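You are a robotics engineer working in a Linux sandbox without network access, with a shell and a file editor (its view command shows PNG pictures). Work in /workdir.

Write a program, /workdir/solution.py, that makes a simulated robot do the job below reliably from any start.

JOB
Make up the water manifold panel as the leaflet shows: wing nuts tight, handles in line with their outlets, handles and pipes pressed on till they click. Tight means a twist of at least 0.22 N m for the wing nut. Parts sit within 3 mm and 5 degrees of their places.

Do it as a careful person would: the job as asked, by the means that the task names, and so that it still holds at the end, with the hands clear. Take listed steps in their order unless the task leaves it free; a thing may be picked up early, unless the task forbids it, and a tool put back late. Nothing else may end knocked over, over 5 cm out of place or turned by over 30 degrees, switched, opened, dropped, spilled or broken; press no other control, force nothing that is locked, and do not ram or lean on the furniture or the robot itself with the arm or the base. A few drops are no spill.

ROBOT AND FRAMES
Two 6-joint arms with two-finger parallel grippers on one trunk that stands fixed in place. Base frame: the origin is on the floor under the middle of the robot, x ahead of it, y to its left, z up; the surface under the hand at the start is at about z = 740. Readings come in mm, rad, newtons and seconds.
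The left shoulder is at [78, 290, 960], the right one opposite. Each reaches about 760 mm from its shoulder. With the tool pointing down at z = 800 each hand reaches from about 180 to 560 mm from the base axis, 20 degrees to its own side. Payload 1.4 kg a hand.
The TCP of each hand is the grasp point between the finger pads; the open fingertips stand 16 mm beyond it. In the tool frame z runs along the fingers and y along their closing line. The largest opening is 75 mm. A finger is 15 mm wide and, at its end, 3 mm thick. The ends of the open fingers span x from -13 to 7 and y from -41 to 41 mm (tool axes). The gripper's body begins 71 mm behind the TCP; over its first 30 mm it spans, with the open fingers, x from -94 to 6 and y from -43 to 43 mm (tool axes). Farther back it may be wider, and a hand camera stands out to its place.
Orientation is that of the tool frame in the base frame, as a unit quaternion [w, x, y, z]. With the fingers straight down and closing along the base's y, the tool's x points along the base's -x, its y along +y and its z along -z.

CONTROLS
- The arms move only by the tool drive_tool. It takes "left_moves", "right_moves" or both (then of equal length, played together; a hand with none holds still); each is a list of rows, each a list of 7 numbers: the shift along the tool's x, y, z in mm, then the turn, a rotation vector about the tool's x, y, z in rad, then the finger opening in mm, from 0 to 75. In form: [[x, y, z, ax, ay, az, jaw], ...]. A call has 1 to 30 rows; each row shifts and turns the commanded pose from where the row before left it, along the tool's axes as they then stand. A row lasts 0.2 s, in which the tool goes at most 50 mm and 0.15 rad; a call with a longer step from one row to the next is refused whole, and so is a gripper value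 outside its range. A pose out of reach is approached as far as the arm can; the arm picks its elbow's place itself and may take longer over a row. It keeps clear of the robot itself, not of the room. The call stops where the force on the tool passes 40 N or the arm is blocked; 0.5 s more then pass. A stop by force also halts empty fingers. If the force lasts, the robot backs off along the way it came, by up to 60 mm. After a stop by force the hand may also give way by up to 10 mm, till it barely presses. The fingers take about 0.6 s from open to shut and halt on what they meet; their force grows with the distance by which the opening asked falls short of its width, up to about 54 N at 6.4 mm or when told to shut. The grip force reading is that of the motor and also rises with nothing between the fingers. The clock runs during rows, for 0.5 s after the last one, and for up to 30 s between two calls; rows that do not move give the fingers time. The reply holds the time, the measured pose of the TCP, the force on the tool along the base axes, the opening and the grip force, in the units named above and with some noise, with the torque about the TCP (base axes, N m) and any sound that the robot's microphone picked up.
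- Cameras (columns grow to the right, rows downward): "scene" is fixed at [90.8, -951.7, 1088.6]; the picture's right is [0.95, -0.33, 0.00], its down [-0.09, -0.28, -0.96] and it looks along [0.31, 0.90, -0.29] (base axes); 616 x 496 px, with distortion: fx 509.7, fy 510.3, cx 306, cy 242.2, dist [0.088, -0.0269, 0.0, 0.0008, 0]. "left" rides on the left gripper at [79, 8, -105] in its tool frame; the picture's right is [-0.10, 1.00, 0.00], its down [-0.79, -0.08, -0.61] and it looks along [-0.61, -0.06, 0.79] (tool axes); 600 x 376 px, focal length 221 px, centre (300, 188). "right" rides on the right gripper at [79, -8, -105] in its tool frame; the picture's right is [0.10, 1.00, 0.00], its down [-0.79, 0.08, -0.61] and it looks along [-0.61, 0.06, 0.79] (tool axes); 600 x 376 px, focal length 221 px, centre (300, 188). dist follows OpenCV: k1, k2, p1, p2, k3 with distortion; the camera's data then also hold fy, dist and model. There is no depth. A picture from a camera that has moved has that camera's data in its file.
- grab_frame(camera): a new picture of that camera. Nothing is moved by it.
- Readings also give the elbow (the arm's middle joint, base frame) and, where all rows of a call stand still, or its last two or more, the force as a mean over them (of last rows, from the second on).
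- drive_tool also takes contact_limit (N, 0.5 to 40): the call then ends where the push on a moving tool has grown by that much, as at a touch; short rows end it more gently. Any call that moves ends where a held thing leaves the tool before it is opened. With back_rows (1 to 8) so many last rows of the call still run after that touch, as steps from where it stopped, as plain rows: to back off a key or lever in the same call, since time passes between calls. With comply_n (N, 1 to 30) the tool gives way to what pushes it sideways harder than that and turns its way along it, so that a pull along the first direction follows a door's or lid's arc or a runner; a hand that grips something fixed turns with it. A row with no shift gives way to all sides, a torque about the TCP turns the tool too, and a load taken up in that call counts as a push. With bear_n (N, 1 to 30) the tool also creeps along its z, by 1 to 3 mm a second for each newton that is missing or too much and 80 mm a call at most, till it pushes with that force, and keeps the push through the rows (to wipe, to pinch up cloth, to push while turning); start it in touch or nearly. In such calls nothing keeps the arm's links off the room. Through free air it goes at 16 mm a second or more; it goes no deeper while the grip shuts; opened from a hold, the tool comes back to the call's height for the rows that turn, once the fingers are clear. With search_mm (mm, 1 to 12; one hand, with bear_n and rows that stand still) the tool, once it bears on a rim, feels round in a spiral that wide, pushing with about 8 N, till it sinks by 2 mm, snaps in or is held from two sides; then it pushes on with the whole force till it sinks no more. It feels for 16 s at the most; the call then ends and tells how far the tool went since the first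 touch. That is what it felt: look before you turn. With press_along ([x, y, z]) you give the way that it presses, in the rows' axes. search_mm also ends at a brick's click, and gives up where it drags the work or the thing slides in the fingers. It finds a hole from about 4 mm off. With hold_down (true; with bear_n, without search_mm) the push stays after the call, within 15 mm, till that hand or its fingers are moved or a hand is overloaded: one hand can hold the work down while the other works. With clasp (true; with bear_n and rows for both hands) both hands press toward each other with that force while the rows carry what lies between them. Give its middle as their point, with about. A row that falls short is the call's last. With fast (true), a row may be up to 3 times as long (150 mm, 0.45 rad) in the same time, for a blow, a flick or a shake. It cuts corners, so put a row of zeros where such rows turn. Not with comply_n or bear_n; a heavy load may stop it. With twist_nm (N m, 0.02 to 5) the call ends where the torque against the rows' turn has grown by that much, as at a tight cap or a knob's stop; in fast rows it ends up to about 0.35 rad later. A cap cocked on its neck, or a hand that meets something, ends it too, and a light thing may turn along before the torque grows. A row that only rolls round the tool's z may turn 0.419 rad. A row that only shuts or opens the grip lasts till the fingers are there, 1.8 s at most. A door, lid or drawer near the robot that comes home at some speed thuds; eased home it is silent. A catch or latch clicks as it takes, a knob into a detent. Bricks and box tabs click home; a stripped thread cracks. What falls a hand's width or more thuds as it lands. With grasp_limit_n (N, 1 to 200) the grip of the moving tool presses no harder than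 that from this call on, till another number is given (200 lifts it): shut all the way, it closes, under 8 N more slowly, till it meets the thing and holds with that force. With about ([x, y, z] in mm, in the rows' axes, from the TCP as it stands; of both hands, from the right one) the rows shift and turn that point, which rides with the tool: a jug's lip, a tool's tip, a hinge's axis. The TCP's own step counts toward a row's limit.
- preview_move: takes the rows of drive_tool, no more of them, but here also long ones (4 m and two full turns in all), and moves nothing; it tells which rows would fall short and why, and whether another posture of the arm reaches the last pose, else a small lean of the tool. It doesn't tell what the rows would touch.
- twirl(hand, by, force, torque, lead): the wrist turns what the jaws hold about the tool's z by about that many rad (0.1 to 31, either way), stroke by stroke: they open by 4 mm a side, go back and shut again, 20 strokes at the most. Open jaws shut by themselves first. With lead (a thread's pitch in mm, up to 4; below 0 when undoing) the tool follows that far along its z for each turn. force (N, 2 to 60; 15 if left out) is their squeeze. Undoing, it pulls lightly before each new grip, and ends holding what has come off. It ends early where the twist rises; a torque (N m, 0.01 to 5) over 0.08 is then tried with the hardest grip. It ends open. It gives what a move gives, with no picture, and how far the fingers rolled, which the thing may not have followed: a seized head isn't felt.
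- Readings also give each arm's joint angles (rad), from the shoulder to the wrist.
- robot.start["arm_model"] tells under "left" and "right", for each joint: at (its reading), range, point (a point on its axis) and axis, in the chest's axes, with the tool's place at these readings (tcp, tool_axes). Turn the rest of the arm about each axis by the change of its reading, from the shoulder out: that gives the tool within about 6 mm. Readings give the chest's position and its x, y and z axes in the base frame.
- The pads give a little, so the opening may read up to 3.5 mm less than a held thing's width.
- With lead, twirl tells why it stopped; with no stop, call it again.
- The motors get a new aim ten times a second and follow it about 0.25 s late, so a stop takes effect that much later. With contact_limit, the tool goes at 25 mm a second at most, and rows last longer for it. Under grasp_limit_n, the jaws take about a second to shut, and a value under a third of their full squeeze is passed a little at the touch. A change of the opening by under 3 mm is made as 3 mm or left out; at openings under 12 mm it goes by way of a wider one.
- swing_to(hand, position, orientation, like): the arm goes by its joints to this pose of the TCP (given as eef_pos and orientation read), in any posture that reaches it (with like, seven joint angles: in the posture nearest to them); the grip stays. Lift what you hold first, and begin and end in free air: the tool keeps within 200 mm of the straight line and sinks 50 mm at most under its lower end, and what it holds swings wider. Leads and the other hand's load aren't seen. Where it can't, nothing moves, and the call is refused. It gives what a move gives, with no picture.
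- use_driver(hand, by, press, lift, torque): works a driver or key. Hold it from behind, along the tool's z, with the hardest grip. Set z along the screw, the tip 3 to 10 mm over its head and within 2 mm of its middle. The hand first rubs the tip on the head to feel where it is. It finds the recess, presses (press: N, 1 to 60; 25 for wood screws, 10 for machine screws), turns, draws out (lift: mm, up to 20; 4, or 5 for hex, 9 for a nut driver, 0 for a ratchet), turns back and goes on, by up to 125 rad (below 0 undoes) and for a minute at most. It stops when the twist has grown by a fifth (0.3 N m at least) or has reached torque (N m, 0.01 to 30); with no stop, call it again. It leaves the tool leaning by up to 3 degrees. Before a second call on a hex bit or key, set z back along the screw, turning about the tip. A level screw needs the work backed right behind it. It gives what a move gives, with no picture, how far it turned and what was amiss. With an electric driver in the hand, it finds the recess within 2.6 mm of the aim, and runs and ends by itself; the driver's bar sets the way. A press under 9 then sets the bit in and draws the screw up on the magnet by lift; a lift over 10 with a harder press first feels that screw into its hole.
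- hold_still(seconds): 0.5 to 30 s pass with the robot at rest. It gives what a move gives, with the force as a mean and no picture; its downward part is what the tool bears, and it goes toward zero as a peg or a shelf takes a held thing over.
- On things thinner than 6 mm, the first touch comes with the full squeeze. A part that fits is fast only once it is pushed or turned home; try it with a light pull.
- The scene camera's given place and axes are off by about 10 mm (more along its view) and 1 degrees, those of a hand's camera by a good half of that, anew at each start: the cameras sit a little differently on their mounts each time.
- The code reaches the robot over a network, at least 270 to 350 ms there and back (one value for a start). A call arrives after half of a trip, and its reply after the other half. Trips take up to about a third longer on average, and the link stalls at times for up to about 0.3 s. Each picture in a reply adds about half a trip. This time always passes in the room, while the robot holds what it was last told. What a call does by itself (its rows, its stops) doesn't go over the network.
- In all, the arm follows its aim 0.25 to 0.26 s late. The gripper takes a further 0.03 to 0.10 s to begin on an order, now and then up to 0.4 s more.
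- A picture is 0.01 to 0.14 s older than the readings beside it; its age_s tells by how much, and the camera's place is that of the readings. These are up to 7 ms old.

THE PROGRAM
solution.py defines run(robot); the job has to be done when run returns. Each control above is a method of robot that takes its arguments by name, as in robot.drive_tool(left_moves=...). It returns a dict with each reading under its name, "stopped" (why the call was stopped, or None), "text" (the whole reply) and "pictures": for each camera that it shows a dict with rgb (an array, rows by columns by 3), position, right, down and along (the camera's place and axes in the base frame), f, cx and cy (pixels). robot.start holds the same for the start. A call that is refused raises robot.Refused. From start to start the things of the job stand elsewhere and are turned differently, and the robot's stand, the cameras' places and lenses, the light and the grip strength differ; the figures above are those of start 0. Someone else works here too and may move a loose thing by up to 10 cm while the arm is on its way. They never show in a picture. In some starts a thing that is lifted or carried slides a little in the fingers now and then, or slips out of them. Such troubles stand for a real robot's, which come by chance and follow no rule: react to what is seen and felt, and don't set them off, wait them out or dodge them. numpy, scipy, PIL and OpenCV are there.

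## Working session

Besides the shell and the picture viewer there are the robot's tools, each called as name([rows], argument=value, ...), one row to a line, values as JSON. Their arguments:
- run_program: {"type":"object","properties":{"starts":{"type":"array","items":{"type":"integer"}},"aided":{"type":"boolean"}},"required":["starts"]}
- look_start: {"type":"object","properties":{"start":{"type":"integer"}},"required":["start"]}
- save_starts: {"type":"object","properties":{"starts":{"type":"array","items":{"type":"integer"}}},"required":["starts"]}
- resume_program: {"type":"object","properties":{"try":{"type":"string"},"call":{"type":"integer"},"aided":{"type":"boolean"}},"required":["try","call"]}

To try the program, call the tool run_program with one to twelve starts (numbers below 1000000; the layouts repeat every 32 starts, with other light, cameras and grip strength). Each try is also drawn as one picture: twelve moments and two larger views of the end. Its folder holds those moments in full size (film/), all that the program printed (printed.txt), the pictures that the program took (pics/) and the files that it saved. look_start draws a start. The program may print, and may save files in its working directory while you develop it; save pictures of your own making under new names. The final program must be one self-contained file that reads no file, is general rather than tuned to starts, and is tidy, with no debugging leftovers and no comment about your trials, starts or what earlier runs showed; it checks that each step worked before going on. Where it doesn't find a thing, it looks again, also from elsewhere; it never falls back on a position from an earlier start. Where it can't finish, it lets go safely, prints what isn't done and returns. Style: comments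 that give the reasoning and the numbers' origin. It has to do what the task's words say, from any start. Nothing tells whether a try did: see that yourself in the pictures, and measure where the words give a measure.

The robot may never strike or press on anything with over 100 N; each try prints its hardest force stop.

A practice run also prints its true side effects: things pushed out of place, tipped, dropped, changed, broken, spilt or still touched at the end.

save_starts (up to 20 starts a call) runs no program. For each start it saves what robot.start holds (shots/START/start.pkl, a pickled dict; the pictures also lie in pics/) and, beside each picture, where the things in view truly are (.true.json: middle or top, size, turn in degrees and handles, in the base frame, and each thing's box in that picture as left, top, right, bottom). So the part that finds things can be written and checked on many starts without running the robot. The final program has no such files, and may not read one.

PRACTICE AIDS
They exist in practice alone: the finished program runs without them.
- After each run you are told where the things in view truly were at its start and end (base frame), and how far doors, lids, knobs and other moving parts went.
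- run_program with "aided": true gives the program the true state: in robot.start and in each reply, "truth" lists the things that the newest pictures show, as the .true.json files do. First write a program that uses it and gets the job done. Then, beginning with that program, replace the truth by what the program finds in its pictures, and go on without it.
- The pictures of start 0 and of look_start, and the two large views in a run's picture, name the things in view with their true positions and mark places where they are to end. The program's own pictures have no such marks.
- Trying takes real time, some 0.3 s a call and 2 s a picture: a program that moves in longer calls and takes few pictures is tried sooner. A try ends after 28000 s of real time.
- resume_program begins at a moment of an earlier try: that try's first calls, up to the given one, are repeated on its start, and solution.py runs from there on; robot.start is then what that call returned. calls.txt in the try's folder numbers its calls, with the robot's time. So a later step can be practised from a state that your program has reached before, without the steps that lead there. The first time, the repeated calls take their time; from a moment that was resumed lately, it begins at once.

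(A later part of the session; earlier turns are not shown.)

```bash
cd /workdir; cat > tools/tab.py <<'E'
import json,sys,glob,pickle,numpy as np,os
for s in range(32):
    if not os.path.exists(f'shots/{s}'): continue
    seen={}
    for f in glob.glob(f'shots/{s}/pics/*.true.json'):
        for t in json.load(open(f))['things']:
            seen[(t['name'],tuple(t['centre']))]=t
    d=pickle.load(open(f'shots/{s}/start.pkl','rb'))
    T=[seen[k] for k in sorted(seen)]
    f=lambda t:'(%d,%d,%d|%d,%d)'%(*t['centre'],t['yaw'],t['tilt'])
    g=lambda n:' '.join(f(t) for t in T if n in t['name'])
    print(s,'cam',d['pictures']['scene']['position'].astype(int),'P',g('panel'),'H',g('hot m'),'C',g('cold m'),'B',g('bar'),'N',g('nut'))
    print('     rh',g('red valve'),'bh',g('blue valve'),'rp',' '.join('(%d,%d,%d)'%(*t['centre'][:2],t['tilt']) for t in T if 'pipe' in t['name']), set(t['name'] for t in T)-{'manifold panel','hot manifold','cold manifold','clamp bar','wing nut','red valve handle','blue valve handle','red pipe stub','blue pipe stub'} or '')
E
python3 tools/tab.py
```

```text
0 cam [  90 -951 1088] P (440,-133,796|-90,0) H (482,-356,779|-180,0) C (480,89,779|0,0) B (377,196,760|0,0) (379,-464,760|0,0) N (326,-352,761|35,90) (328,210,761|30,90)
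     rh (236,-397,749|44,180) (288,-493,763|-154,0) (331,-436,763|102,0) bh (264,206,748|44,88) (265,-8,748|0,87) rp (564,212,0) (446,-478,0) (506,-478,0) (566,-478,0) 
1 cam [ -20 1183 1226] P (499,-229,796|-89,0) H (544,-452,779|-179,0) C (537,-6,779|1,0) B (433,100,760|1,0) (533,-544,760|-89,0) N (370,124,764|-89,0) (441,-555,761|-127,90)
     rh (318,-339,748|156,87) (355,-420,763|156,0) (397,-493,763|-163,0) bh (323,-62,748|23,88) (368,4,763|-89,0) rp (620,117,0) (509,-574,0) (569,-573,0) (629,-573,0) 
2 cam [ 184  652 1095] P (379,-256,796|-91,0) H (464,-526,779|0,3) C (423,-34,779|-1,0) B (321,75,760|-1,0) (501,-437,760|-95,0) N (218,-296,761|-60,90) (267,113,761|58,90)
     rh (218,-224,763|19,0) (313,-491,763|18,0) (336,-425,763|127,0) bh (254,-19,763|-91,0) (262,-79,763|100,0) rp (508,88,0) (380,-601,0) (440,-602,0) (500,-602,0) 
3 cam [  -88 -1079  1104] P (393,-240,796|-90,0) H (434,-463,779|180,0) C (434,-18,779|0,0) B (331,-570,760|0,0) (332,90,760|0,0) N (266,123,761|-127,90) (449,-549,761|-22,90)
     rh (274,-543,763|109,0) (283,-450,763|157,0) (308,-649,749|101,0) bh (232,-264,763|41,0) (282,5,763|-162,0) rp (519,105,0) (398,-585,0) (458,-585,0) (518,-585,0) 
4 cam [ 351  770 1141] P (484,-126,796|-89,0) H (530,-348,779|-179,0) C (521,97,779|1,0) B (416,202,760|1,0) (429,-458,760|1,0) N (353,226,764|-89,0) (492,-508,764|-163,0)
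     rh (326,-424,763|134,0) (361,-364,763|-89,0) (661,-144,754|-119,28) bh (321,-175,763|-85,0) (329,-41,763|-7,0) rp (603,221,0) (496,-471,0) (556,-470,0) (616,-469,0) 
5 cam [ -33 -888 1305] P (509,-185,796|96,0) H (534,-398,779|-178,0) C (522,47,779|2,0) B (416,151,760|2,0) (484,-560,760|92,0) N (352,175,764|-88,0) (360,-510,761|-45,90)
     rh (304,-365,748|104,89) (364,-360,763|-88,0) (417,-504,763|106,0) bh (329,-212,763|23,0) (379,6,763|6,0) rp (603,172,0) (502,-521,0) (562,-520,0) (622,-518,0) 
6 cam [ 192  -92 1838] P (391,-104,796|-88,0) H (441,-325,779|-178,0) C (424,120,779|2,0) B (252,237,760|58,0) (342,-436,760|2,0) N (300,-487,761|-139,90) (481,211,761|-166,90)
     rh (208,-175,749|-157,0) (222,-409,748|-173,87) (472,-481,763|-73,0) bh (201,-131,748|-97,87) (224,126,763|10,0) rp (503,245,0) (410,-449,0) (470,-447,0) (530,-444,0) 
7 cam [  -6 -981 1134] P (451,-210,796|-88,0) H (500,-431,779|-178,0) C (484,14,779|2,0) B (377,118,760|2,0) (401,-542,760|2,0) N (290,-562,752|83,52) (343,145,761|-97,90)
     rh (266,-211,748|130,89) (290,-294,763|102,0) (302,-464,763|-129,0) bh (257,162,753|-178,104) (262,-92,748|85,89) rp (564,139,0) (468,-554,0) (528,-552,0) (588,-550,0) 
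8 cam [  -4  977 1346] P (547,-95,796|-89,0) H (592,-317,779|-179,0) C (584,128,779|1,0) B (479,234,760|1,0) (491,-426,760|1,0) N (416,257,764|-89,0) (561,-402,761|171,90)
     rh (357,-202,749|33,180) (358,-360,748|149,89) (406,-319,763|-78,0) bh (389,31,763|-172,0) (415,137,763|-89,0) rp (666,252,0) (558,-440,0) (618,-439,0) (678,-438,0) 
9 cam [ -80  968 1298] P (504,-108,796|-88,0) H (552,-329,779|-178,0) C (537,116,779|2,0) B (431,220,760|2,0) (453,-440,760|2,0) N (390,-467,764|-88,0) (391,228,761|116,90)
     rh (324,-238,748|-139,87) (357,-333,763|38,0) (509,-488,763|-89,0) bh (334,115,763|-59,0) (370,68,763|-88,0) rp (617,241,0) (520,-452,0) (580,-450,0) (640,-448,0) 
10 cam [  20 1433 1372] P (436,-122,796|-91,0) H (474,-345,779|179,0) C (480,100,779|-1,0) B (370,-451,760|-1,0) (378,209,760|-1,0) N (261,-290,750|99,78) (338,221,761|-115,90)
     rh (305,-355,763|-91,0) (321,-300,763|-62,0) (454,-424,763|90,0) bh (250,-204,749|-4,0) (262,209,748|-20,87) rp (565,222,0) (437,-467,0) (497,-468,0) (557,-468,0) 
11 cam [   73 -1703  1335] P (489,-181,796|-90,0) H (530,-404,779|180,0) C (531,41,779|0,0) B (426,-511,760|0,0) (428,149,760|0,0) N (312,-345,750|138,78) (365,174,764|-90,0)
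     rh (310,-463,748|-1,87) (365,-504,763|-118,0) (377,-352,763|118,0) bh (313,-82,748|102,89) (326,50,763|52,0) rp (615,163,0) (493,-526,0) (553,-527,0) (613,-527,0) 
12 cam [-199 -826 1263] P (509,-264,796|-87,0) H (560,-484,779|-177,0) C (540,-39,779|3,0) B (432,63,760|3,0) (468,-606,760|43,0) N (368,85,764|-87,0) (400,-624,764|-87,0)
     rh (336,-452,748|129,89) (349,-593,758|106,46) (392,-504,763|-87,0) bh (344,-133,763|157,0) (346,-27,763|0,0) rp (619,87,0) (529,-608,0) (589,-605,0) (649,-603,0) 
13 cam [  -40 -1286  1253] P (538,-225,796|-90,0) H (579,-448,779|-180,0) C (578,-2,779|0,0) B (475,105,760|0,0) (477,-555,760|0,0) N (435,129,761|-160,90) (516,-530,761|174,90)
     rh (362,-320,755|-120,28) (378,-481,763|-76,0) (418,-444,763|96,0) bh (364,-247,758|82,42) (376,-10,763|-97,0) rp (662,120,0) (544,-570,0) (604,-570,0) (664,-570,0) 
15 cam [ -125 -1525  1640] P (543,-153,796|-92,0) H (546,-370,779|-178,0) C (534,76,779|2,0) B (428,180,760|2,0) (446,-480,760|2,0) N (357,183,761|-57,90) (373,-432,761|7,90)
     rh (371,-372,763|71,0) (526,-455,763|80,0) (550,-515,763|92,0) bh (352,-122,763|130,0) (387,67,763|6,0) rp (615,200,0) (514,-493,0) (574,-491,0) (634,-490,0) 
16 cam [  65 -925 1202] P (391,-97,796|-90,0) H (431,-320,779|180,0) C (434,125,779|0,0) B (327,-427,760|0,0) (331,233,760|0,0) N (268,258,764|-90,0) (272,-420,761|14,90)
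     rh (231,-253,763|165,0) (258,-309,763|-47,0) (261,-387,763|-90,0) bh (209,-40,748|141,87) (232,100,763|155,0) rp (518,247,0) (394,-442,0) (454,-443,0) (514,-443,0) 
17 cam [  213 -1015  1208] P (449,-202,796|-88,0) H (498,-422,779|-178,0) C (481,23,779|2,0) B (373,126,760|2,0) (400,-534,760|2,0) N (330,159,761|-76,90) (341,-577,761|96,90)
     rh (317,-453,763|-89,0) (328,-387,763|-88,0) (353,-524,763|-65,0) bh (279,-301,758|-77,43) (286,1,763|-66,0) rp (560,148,0) (467,-546,0) (527,-544,0) (587,-541,0) 
18 cam [  57 1161 1302] P (440,-190,796|-90,0) H (481,-413,779|180,0) C (481,33,779|0,0) B (378,-520,760|0,0) (378,140,760|0,0) N (262,-553,748|-132,92) (315,165,764|-90,0)
     rh (290,-472,763|-93,0) (312,-406,763|114,0) (338,-522,763|-39,0) bh (563,190,763|-110,0) (614,-134,758|90,43) rp (565,155,0) (445,-535,0) (505,-535,0) (565,-535,0) 
19 cam [ 348 -910 1108] P (443,-30,796|-93,0) H (531,-263,779|180,0) C (531,183,779|0,0) B (428,-370,760|0,0) (428,290,760|0,0) N (329,-422,761|10,90) (365,315,764|-90,0)
     rh (315,-263,748|102,89) (328,-319,763|-111,0) (529,-342,763|-96,0) bh (337,259,763|-160,0) (345,192,763|-178,0) rp (615,305,0) (495,-385,0) (555,-385,0) (615,-385,0) 
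20 cam [ 134  757 1083] P (492,-67,796|-89,0) H (536,-290,779|-179,0) C (531,156,779|1,0) B (427,262,760|1,0) (434,-398,760|1,0) N (371,-424,764|-89,0) (390,275,761|111,90)
     rh (331,-345,763|-170,0) (356,-296,763|-74,0) (366,-249,763|-89,0) bh (315,-108,754|-86,27) (317,62,748|66,88) rp (614,279,0) (501,-412,0) (561,-412,0) (621,-411,0) 
21 cam [ -42 1405 1553] P (440,-90,796|-90,0) H (481,-313,779|180,0) C (481,133,779|0,0) B (287,-366,760|2,0) (378,240,760|0,0) N (315,265,764|-90,0) (411,-441,761|77,90)
     rh (252,-47,748|-149,87) (282,-207,763|12,0) (328,-331,763|-177,0) bh (287,211,763|68,0) (312,90,763|-90,0) rp (565,255,0) (445,-435,0) (505,-435,0) (565,-435,0) 
22 cam [ 118 -842 1286] P (488,-103,796|-88,0) H (536,-324,779|-178,0) C (522,121,779|2,0) B (437,-435,760|2,0) (445,199,760|90,0) N (342,-440,761|8,90) (369,256,761|-115,90)
     rh (339,-319,763|163,0) (359,-389,763|-12,0) (524,-407,763|-81,0) bh (315,-104,759|94,48) (354,73,763|-88,0) rp (602,246,0) (504,-448,0) (564,-446,0) (624,-444,0) 
23 cam [  -1 -825 1090] P (548,-95,796|-90,0) H (590,-317,779|-180,0) C (587,128,779|0,0) B (483,234,760|0,0) (488,-426,760|0,0) N (405,-443,761|152,90) (412,147,761|130,90)
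     rh (408,-374,763|143,0) (421,-331,763|-90,0) (425,-263,763|126,0) bh (357,227,748|-1,87) (383,17,763|1,0) rp (670,251,0) (555,-440,0) (615,-440,0) (675,-439,0) 
24 cam [  136 -1024  1176] P (540,-190,796|-90,0) H (581,-413,779|180,0) C (581,33,779|0,0) B (387,-447,760|-145,0) (478,140,760|0,0) N (413,140,761|-7,90) (471,-562,761|-107,90)
     rh (356,-288,748|-48,87) (357,-147,749|43,0) (361,-541,749|21,0) bh (376,-58,763|11,0) (423,2,763|-40,0) rp (665,155,0) (545,-535,0) (605,-535,0) (665,-535,0) 
25 cam [ 261  734 1138] P (489,-111,796|-91,0) H (527,-334,779|179,0) C (532,111,779|-1,0) B (423,-440,760|-1,0) (430,220,760|-1,0) N (322,-491,761|24,90) (367,226,761|81,90)
     rh (336,-111,763|177,0) (339,-303,763|178,0) (375,-283,763|-6,0) bh (346,113,763|-39,0) (363,70,763|-91,0) rp (617,233,0) (490,-456,0) (550,-456,0) (610,-457,0) 
26 cam [   62 -1253  1201] P (447,-68,796|-89,0) H (491,-290,779|-179,0) C (484,155,779|1,0) B (379,261,760|1,0) (390,-399,760|1,0) N (327,295,761|-121,90) (508,-441,761|-8,90)
     rh (279,-352,759|-80,48) (327,-251,763|-57,0) (342,-435,763|-53,0) bh (268,64,755|-106,27) (315,165,763|-89,0) rp (566,279,0) (457,-413,0) (517,-412,0) (577,-411,0) 
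27 cam [ -95 1026 1172] P (490,-90,796|-90,0) H (531,-313,779|180,0) C (515,116,779|0,0) B (428,-420,760|0,0) (464,239,760|-179,0) N (365,-445,764|-90,0) (365,265,764|-90,0)
     rh (316,-71,758|82,42) (378,-273,763|107,0) (628,-390,763|-86,0) bh (329,70,763|-11,0) (362,145,763|-90,0) rp (615,255,0) (495,-435,0) (555,-435,0) (615,-435,0) 
28 cam [ -216 -1452  1539] P (540,-90,796|-90,0) H (581,-313,779|180,0) C (581,133,779|0,0) B (478,-420,760|0,0) (478,240,760|0,0) N (403,245,761|57,90) (415,-445,764|-90,0)
     rh (364,-416,757|-87,38) (377,-160,763|-145,0) (414,-334,763|-67,0) bh (412,90,763|-90,0) (416,128,763|106,0) rp (665,255,0) (545,-435,0) (605,-435,0) (665,-435,0) 
29 cam [  103 -1265  1268] P (484,-45,796|-89,0) H (528,-267,779|-179,0) C (523,178,779|1,0) B (419,284,760|1,0) (426,-376,760|1,0) N (331,-426,761|22,90) (356,309,764|-89,0)
     rh (326,-235,763|89,0) (336,-295,763|26,0) (360,-336,763|-89,0) bh (289,5,749|-139,180) (684,319,748|44,87) rp (606,301,0) (493,-390,0) (553,-389,0) (613,-389,0) 
30 cam [ 335  787 1165] P (495,-100,796|-89,0) H (539,-322,779|-179,0) C (532,124,779|1,0) B (427,229,760|1,0) (438,-431,760|1,0) N (348,-459,761|-11,90) (364,253,764|-89,0)
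     rh (320,-255,748|123,88) (343,-371,763|-152,0) (518,-407,763|115,0) bh (317,20,748|131,88) (378,111,763|-50,0) rp (614,247,0) (506,-445,0) (566,-444,0) (626,-443,0) 
31 cam [ -117 -1352  1272] P (446,-269,796|-89,0) H (490,-491,779|-179,0) C (484,-46,779|1,0) B (380,60,760|1,0) (389,-600,760|1,0) N (316,84,764|-89,0) (481,-580,761|153,90)
     rh (264,-314,748|-121,89) (285,-430,763|-67,0) (291,-541,763|-59,0) bh (272,138,749|-55,0) (281,-115,763|93,0) rp (566,77,0) (456,-614,0) (516,-613,0) (576,-612,0) 
```

```bash
cd /workdir; python3 - <<'E'
import cv2,numpy as np
S=[10,11,12,13,15,16,17,18,19,20,21,22,23,24,25,26,27,28,29,30]
ims=[cv2.imread(f'shots/{s}/pics/000_scene.png') for s in S]
ims=[cv2.resize(i,(492,396),interpolation=cv2.INTER_AREA) for i in ims]
for i,s in zip(ims,S): cv2.putText(i,str(s),(5,25),0,0.9,(0,255,0),2)
cv2.imwrite('view/a.png',np.vstack([np.hstack(ims[i*4:i*4+4]) for i in range(5)]))
E
```

```text
(no output)
```

View /workdir/view/a.png

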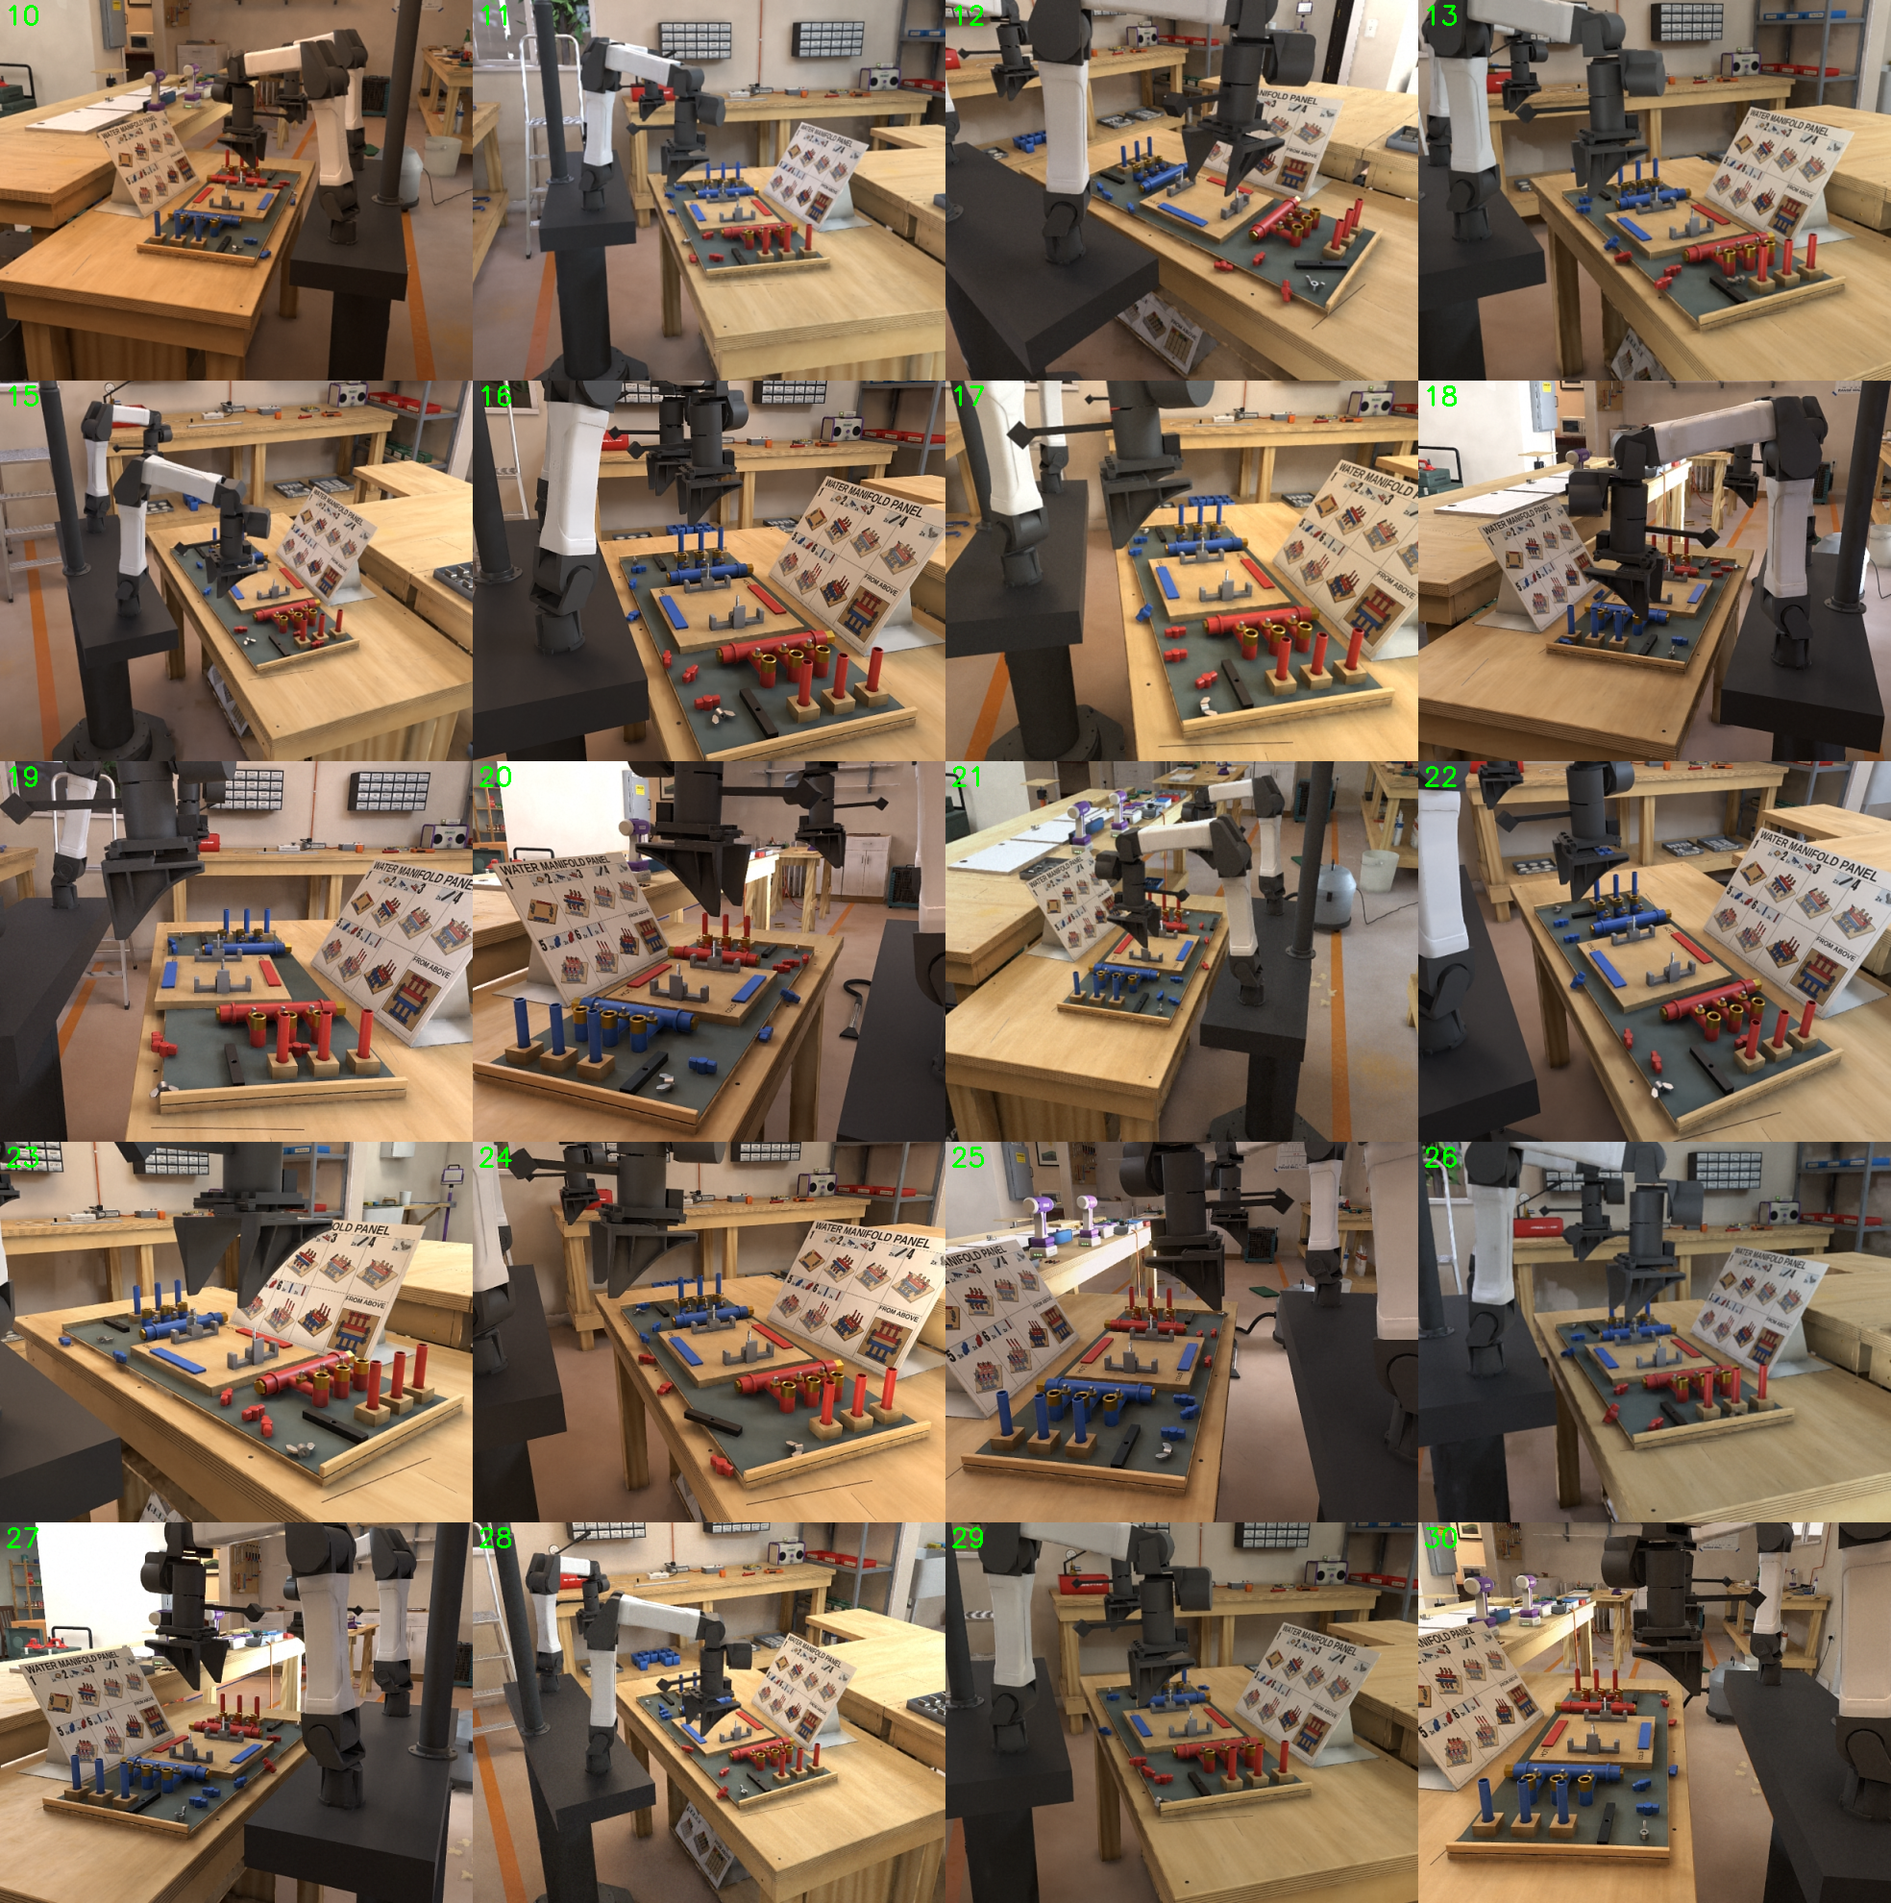

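```bash
cd /workdir; mkdir -p src exp
cat > src/kin.py <<'E'
import numpy as np
from scipy.spatial.transform import Rotation as Rot


def unit(v):
    v = np.asarray(v, float)
    return v / np.linalg.norm(v, axis=-1, keepdims=True)


def rot(v):
    return Rot.from_rotvec(np.asarray(v, float)).as_matrix()


def rotvec(R):
    return Rot.from_matrix(R).as_rotvec()


def pose(R=None, p=(0, 0, 0)):
    T = np.eye(4)
    if R is not None:
        T[:3, :3] = R
    T[:3, 3] = p
    return T


def inv(T):
    return pose(T[:3, :3].T, -T[:3, :3].T @ T[:3, 3])


def read_pose(r, hand):
    w, x, y, z = r[hand + '_orientation']
    return pose(Rot.from_quat([x, y, z, w]).as_matrix(), r[hand + '_eef_pos'])


DOWN = np.diag([-1., 1, -1])
E
cat src/kin.py > solution.py; cat >> solution.py <<'E'
import time, pickle
def rows(A,B,step=40,turn=0.14):
    d=inv(A)@B; rv=rotvec(d[:3,:3])
    n=int(max(1,np.ceil(np.linalg.norm(d[:3,3])/step),np.ceil(np.linalg.norm(rv)/turn)))
    return [list(rot(rv*i/n).T@d[:3,3]/n)+list(rv/n) for i in range(n)]
def run(robot):
    log=[]
    print([m for m in dir(robot) if not m.startswith('_')])
    s=robot.start
    print(s.get('truth'))
    T=read_pose(s,'right')
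    def drive(R,jaw=75,**k):
        t=time.time()
        r=robot.drive_tool(right_moves=[[float(x) for x in a]+[jaw] for a in R],**k)
        print('dt %.2f'%(time.time()-t),r['time'],r['right_eef_pos'],r['right_orientation'],r['right_force'],list(r['pictures']),r['stopped'])
        return r
    for i in range(3): r=drive([[0]*6])
    print(r['text'])
    for i in range(3): r=drive([[0,0,1,0,0,0]])
    for i in range(6): r=drive([[0,0,-1,0,0,0]])
    for i in range(3): r=drive([[0,0,1,0,0,0]])
    for i in range(5): r=drive([[0,1,0,0,0,0]])
    for i in range(5): r=drive([[0,-1,0,0,0,0]])
    B=pose(DOWN,[420,-150,930]); r=drive(rows(T,B)); T=B
    for i in range(3): r=drive([[0]*6])
    t=time.time(); g=robot.grab_frame(camera='right'); print(time.time()-t,g['text'],list(g)); log.append(g)
    print(robot.preview_move(right_moves=[[-50,0,0,0,0,0,75]]*6)['text'])
    # leaflet
    for p in ([560,-200,930],[560,-60,930],[590,-200,990],[590,-60,990]):
        B=pose(rot([0,-0.75,0])@DOWN,p); r=drive(rows(T,B)); T=B
        g=robot.grab_frame(camera='right'); log.append(g)
    B=pose(DOWN,[420,-150,930]); r=drive(rows(T,B)); T=B
    for j in (40,20,0):
        r=drive([[0]*6],jaw=j); g=robot.grab_frame(camera='right'); log.append(g)
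    print(r['text'])
    log.append(robot.grab_frame(camera='scene'))
    pickle.dump(log,open('log.pkl','wb'))
E
```

```text
(no output)
```

run_program(starts=[0], aided=true)

```text
start 0: the program ran to its end; ended at 51 s after 47 calls; force stops 0; side effects: none; picture: runs/003_start0/film.png
truly, at the start (base frame, mm): manifold panel middle [440.0, -133.0, 796.0], turned -90.0 degrees; hot manifold middle [482.0, -356.0, 779.0], turned -180.0 degrees; clamp bar middle [379.0, -464.0, 760.0], turned 0.0 degrees; cold manifold middle [480.0, 89.0, 779.0], turned 0.0 degrees; clamp bar middle [377.0, 196.0, 760.0], turned 0.0 degrees; wing nut middle [326.0, -352.0, 761.0], turned 35.0 degrees; red valve handle middle [288.0, -493.0, 763.0], turned -154.0 degrees; red pipe stub middle [566.0, -478.0, 799.0], turned -90.0 degrees; red valve handle middle [236.0, -397.0, 749.0], turned 44.0 degrees; red pipe stub middle [506.0, -478.0, 799.0], turned -90.0 degrees; red valve handle middle [331.0, -436.0, 763.0], turned 102.0 degrees; red pipe stub middle [446.0, -478.0, 799.0], turned -90.0 degrees; wing nut middle [328.0, 210.0, 761.0], turned 30.0 degrees; blue valve handle middle [265.0, -8.0, 748.0], turned 0.0 degrees; blue pipe stub middle [564.0, 212.0, 799.0], turned -90.0 degrees; blue valve handle middle [264.0, 206.0, 748.0], turned 44.0 degrees
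truly, at the end (base frame, mm): manifold panel middle [440.0, -133.0, 796.0], turned -90.0 degrees; hot manifold middle [482.0, -356.0, 779.0], turned -180.0 degrees; clamp bar middle [379.0, -464.0, 760.0], turned 0.0 degrees; cold manifold middle [480.0, 89.0, 779.0], turned 0.0 degrees; clamp bar middle [377.0, 196.0, 760.0], turned 0.0 degrees; wing nut middle [326.0, -352.0, 761.0], turned 35.0 degrees; red valve handle middle [288.0, -493.0, 763.0], turned -154.0 degrees; red pipe stub middle [566.0, -478.0, 799.0], turned -90.0 degrees; red valve handle middle [236.0, -397.0, 749.0], turned 44.0 degrees; red pipe stub middle [506.0, -478.0, 799.0], turned -90.0 degrees; red valve handle middle [331.0, -436.0, 763.0], turned 102.0 degrees; red pipe stub middle [446.0, -478.0, 799.0], turned -90.0 degrees; wing nut middle [328.0, 210.0, 761.0], turned 30.0 degrees; blue valve handle middle [265.0, -8.0, 748.0], turned 0.0 degrees; blue pipe stub middle [564.0, 212.0, 799.0], turned -90.0 degrees; blue valve handle middle [264.0, 206.0, 748.0], turned 44.0 degrees
 1.0, -0.001] [-2.0, 2.9, -1.8] [] None
dt 0.53 24.7 [257.9, -458.9, 993.4] [-0.006, 0.004, 1.0, -0.001] [-3.9, 2.9, -2.5] [] None
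dt 0.54 25.7 [257.6, -459.7, 993.1] [-0.005, 0.005, 1.0, -0.001] [-0.3, 0.9, 0.9] [] None
dt 0.56 26.8 [258.1, -461.1, 993.6] [-0.005, 0.007, 1.0, -0.001] [-3.5, 3.0, -2.2] [] None
dt 1.85 29.5 [421.9, -150.2, 928.9] [0.007, -0.009, 1.0, 0.004] [-6.8, -2.3, -1.6] [] None
dt 0.57 30.6 [419.9, -149.5, 929.5] [0.004, -0.004, 1.0, 0.003] [-3.0, -1.1, -0.9] [] None
dt 0.63 31.7 [419.9, -149.5, 929.5] [0.004, -0.004, 1.0, 0.003] [-4.2, -1.4, -0.1] [] None
dt 0.58 32.8 [419.9, -149.5, 929.5] [0.004, -0.004, 1.0, 0.003] [-2.8, -1.0, 1.2] [] None
1.225633144378662 taken ['stopped', 'text', 'taken', 'truth', 'pictures']
right hand would fall short: row 2, 3, 4, 5, 6 (row 2: joint 4 at its end (1 is at the shoulder); short by 48.0 mm and 0.0 rad; no clear posture reaches the last pose from here)
dt 1.07 35.7 [550.4, -197.9, 923.5] [0.342, 0.005, 0.94, 0.005] [7.1, 2.3, 0.0] [] None
dt 0.97 37.9 [561.9, -56.2, 934.8] [0.372, -0.009, 0.928, 0.012] [-7.6, -4.9, -0.5] [] None
dt 0.91 40.1 [593.3, -199.1, 989.0] [0.371, 0.012, 0.928, -0.004] [1.3, 0.7, -2.7] [] None
dt 1.03 42.3 [592.1, -54.7, 995.3] [0.376, -0.009, 0.926, 0.013] [-8.1, -4.5, -3.0] [] None
dt 1.16 45.0 [422.3, -150.8, 927.2] [0.003, 0.005, 1.0, -0.004] [1.6, 0.8, -1.5] [] None
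dt 0.99 46.2 [420.9, -151.2, 928.4] [0.0, 0.004, 1.0, -0.003] [-2.4, -0.2, -2.3] [] None
dt 0.70 48.0 [419.5, -151.7, 928.0] [-0.002, 0.004, 1.0, -0.003] [-0.8, -0.2, -3.2] [] None
dt 0.71 49.8 [419.7, -151.6, 928.3] [-0.002, 0.004, 1.0, -0.003] [-1.8, 0.6, -1.8] [] None
time: 49.8
left_eef_pos: [302.5, 144.9, 994.6]
left_orientation: [0.004, 0.004, 1.0, -0.001]
left_force: [0.5, 0.4, -0.3]
left_mean force: [-0.25, -0.18, -0.16]
left_ft_torque: [-0.01, 0.01, -0.02]
left_opening: 75.0
left_grasp_force: 0.1
left_joint angles: [0.499, 0.199, 0.0, 1.546, 1.388, 1.573, 0.49]
left_elbow: [124.1, 265.0, 1219.0]
right_eef_pos: [419.7, -151.6, 928.3]
right_orientation: [-0.002, 0.004, 1.0, -0.003]
right_force: [-1.8, 0.6, -1.8]
right_mean force: [-1.26, -0.12, -2.69]
right_ft_torque: [-0.02, -0.02, -0.04]
right_opening: 0.0
right_grasp_force: 41.4
right_joint angles: [0.353, 0.646, 0.0, 1.175, 1.326, 1.576, 0.361]
right_elbow: [228.0, -237.9, 1171.0]
right joints allow a turn about the tool's z of: [1.745, -2.443]
chest position: [-0.1, -0.1, 960.0]
chest axes: [[1.0, 0.0, 0.0], [0.0, 1.0, 0.0], [0.0, 0.0, 1.0]]
```

```bash
cd /workdir; ls runs/003_start0 runs/003_start0/pics; head -30 runs/003_start0/printed.txt | cut -c1-420; python3 - <<'E'
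import cv2,numpy as np,glob
F=sorted(glob.glob('runs/003_start0/pics/*right.png'));print(F)
ims=[cv2.imread(f) for f in F]
ims=[cv2.resize(cv2.rotate(i,cv2.ROTATE_180),None,fx=1.5,fy=1.5,interpolation=cv2.INTER_CUBIC) for i in ims[-8:]]
cv2.imwrite('view/a.png',np.vstack([np.hstack([ims[a],ims[b]]) for a,b in ((0,7),(1,2),(3,4))]))
E
```

```text
runs/003_start0:
calls.txt
film
film.png
log.pkl
pics
printed.txt
solution.py

runs/003_start0/pics:
000_left.json
000_left.png
000_right.json
000_right.png
000_scene.json
000_scene.png
036_right.json
036_right.png
039_right.json
039_right.png
042_right.json
042_right.png
044_right.json
044_right.png
046_right.json
046_right.png
050_right.json
050_right.png
052_right.json
052_right.png
054_right.json
054_right.png
056_scene.json
056_scene.png
['Refused', 'start']
[{'name': 'manifold panel', 'centre': [440.0, -133.0, 796.0], 'size': [270.0, 260.0, 84.0], 'yaw': -90.0, 'tilt': 0, 'foot_top_z': [754.0, 838.0]}, {'name': 'hot manifold', 'centre': [482.0, -356.0, 779.0], 'size': [232.0, 110.0, 51.0], 'yaw': -180.0, 'tilt': 0, 'foot_top_z': [754.0, 805.0]}, {'name': 'clamp bar', 'centre': [379.0, -464.0, 760.0], 'size': [16.0, 104.0, 12.0], 'yaw': 0.0, 'tilt': 0, 'foot_top_z': [754
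dt 0.58 1.0 [258.1, -462.1, 993.3] [-0.005, 0.006, 1.0, -0.002] [0.4, 0.7, 1.0] [] None
dt 0.54 2.1 [258.1, -462.1, 993.3] [-0.005, 0.006, 1.0, -0.002] [-0.5, -0.3, -0.2] [] None
dt 0.61 3.3 [258.1, -462.1, 993.3] [-0.005, 0.006, 1.0, -0.002] [-0.1, -0.1, -0.6] [] None
time: 3.3
left_eef_pos: [302.4, 144.9, 994.6]
left_orientation: [0.004, 0.004, 1.0, -0.001]
left_force: [-0.8, 0.8, -1.3]
left_mean force: [-0.17, 0.06, -0.64]
left_ft_torque: [-0.02, -0.01, -0.03]
left_opening: 75.0
left_grasp_force: 0.1
left_joint angles: [0.499, 0.199, 0.0, 1.546, 1.388, 1.573, 0.49]
left_elbow: [124.1, 265.0, 1219.0]
right_eef_pos: [258.1, -462.1, 993.3]
right_orientation: [-0.005, 0.006, 1.0, -0.002]
right_force: [-0.1, -0.1, -0.6]
right_mean force: [0.1, -0.01, -0.41]
right_ft_torque: [0.01, 0.02, -0.01]
right_opening: 75.0
right_grasp_force: 0.0
right_joint angles: [-0.588, 0.08, 0.0, 1.691, 1.377, 1.58, -0.576]
right_elbow: [94.1, -323.0, 1222.8]
right joints allow a turn about the tool's z of: [2.793, -1.396]
chest position: [-0.1, -0.1, 960.0]
chest axes: [[1.0, 0.0, 0.0], [0.0, 1.0, 0.0], [0.0, 0.0, 1.0]]
dt 0.56 4.4 [257.8, -462.0, 992.9] [-0.005, 0.006, 1.0, -0.001] [1.3, -1.6, 2.6] [] None
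dt 0.56 5.4 [256.8, -461.8, 991.6] [-0.007, 0.006, 1.0, 0.0] [3.4, -2.4, 1.3] [] None
dt 1.07 6.5 [257.0, -461.8, 990.8] [-0.007, 0.006, 1.0, 0.0] [2.7, -1.9, 2.7] [] None
['runs/003_start0/pics/000_right.png', 'runs/003_start0/pics/036_right.png', 'runs/003_start0/pics/039_right.png', 'runs/003_start0/pics/042_right.png', 'runs/003_start0/pics/044_right.png', 'runs/003_start0/pics/046_right.png', 'runs/003_start0/pics/050_right.png', 'runs/003_start0/pics/052_right.png', 'runs/003_start0/pics/054_right.png']
```

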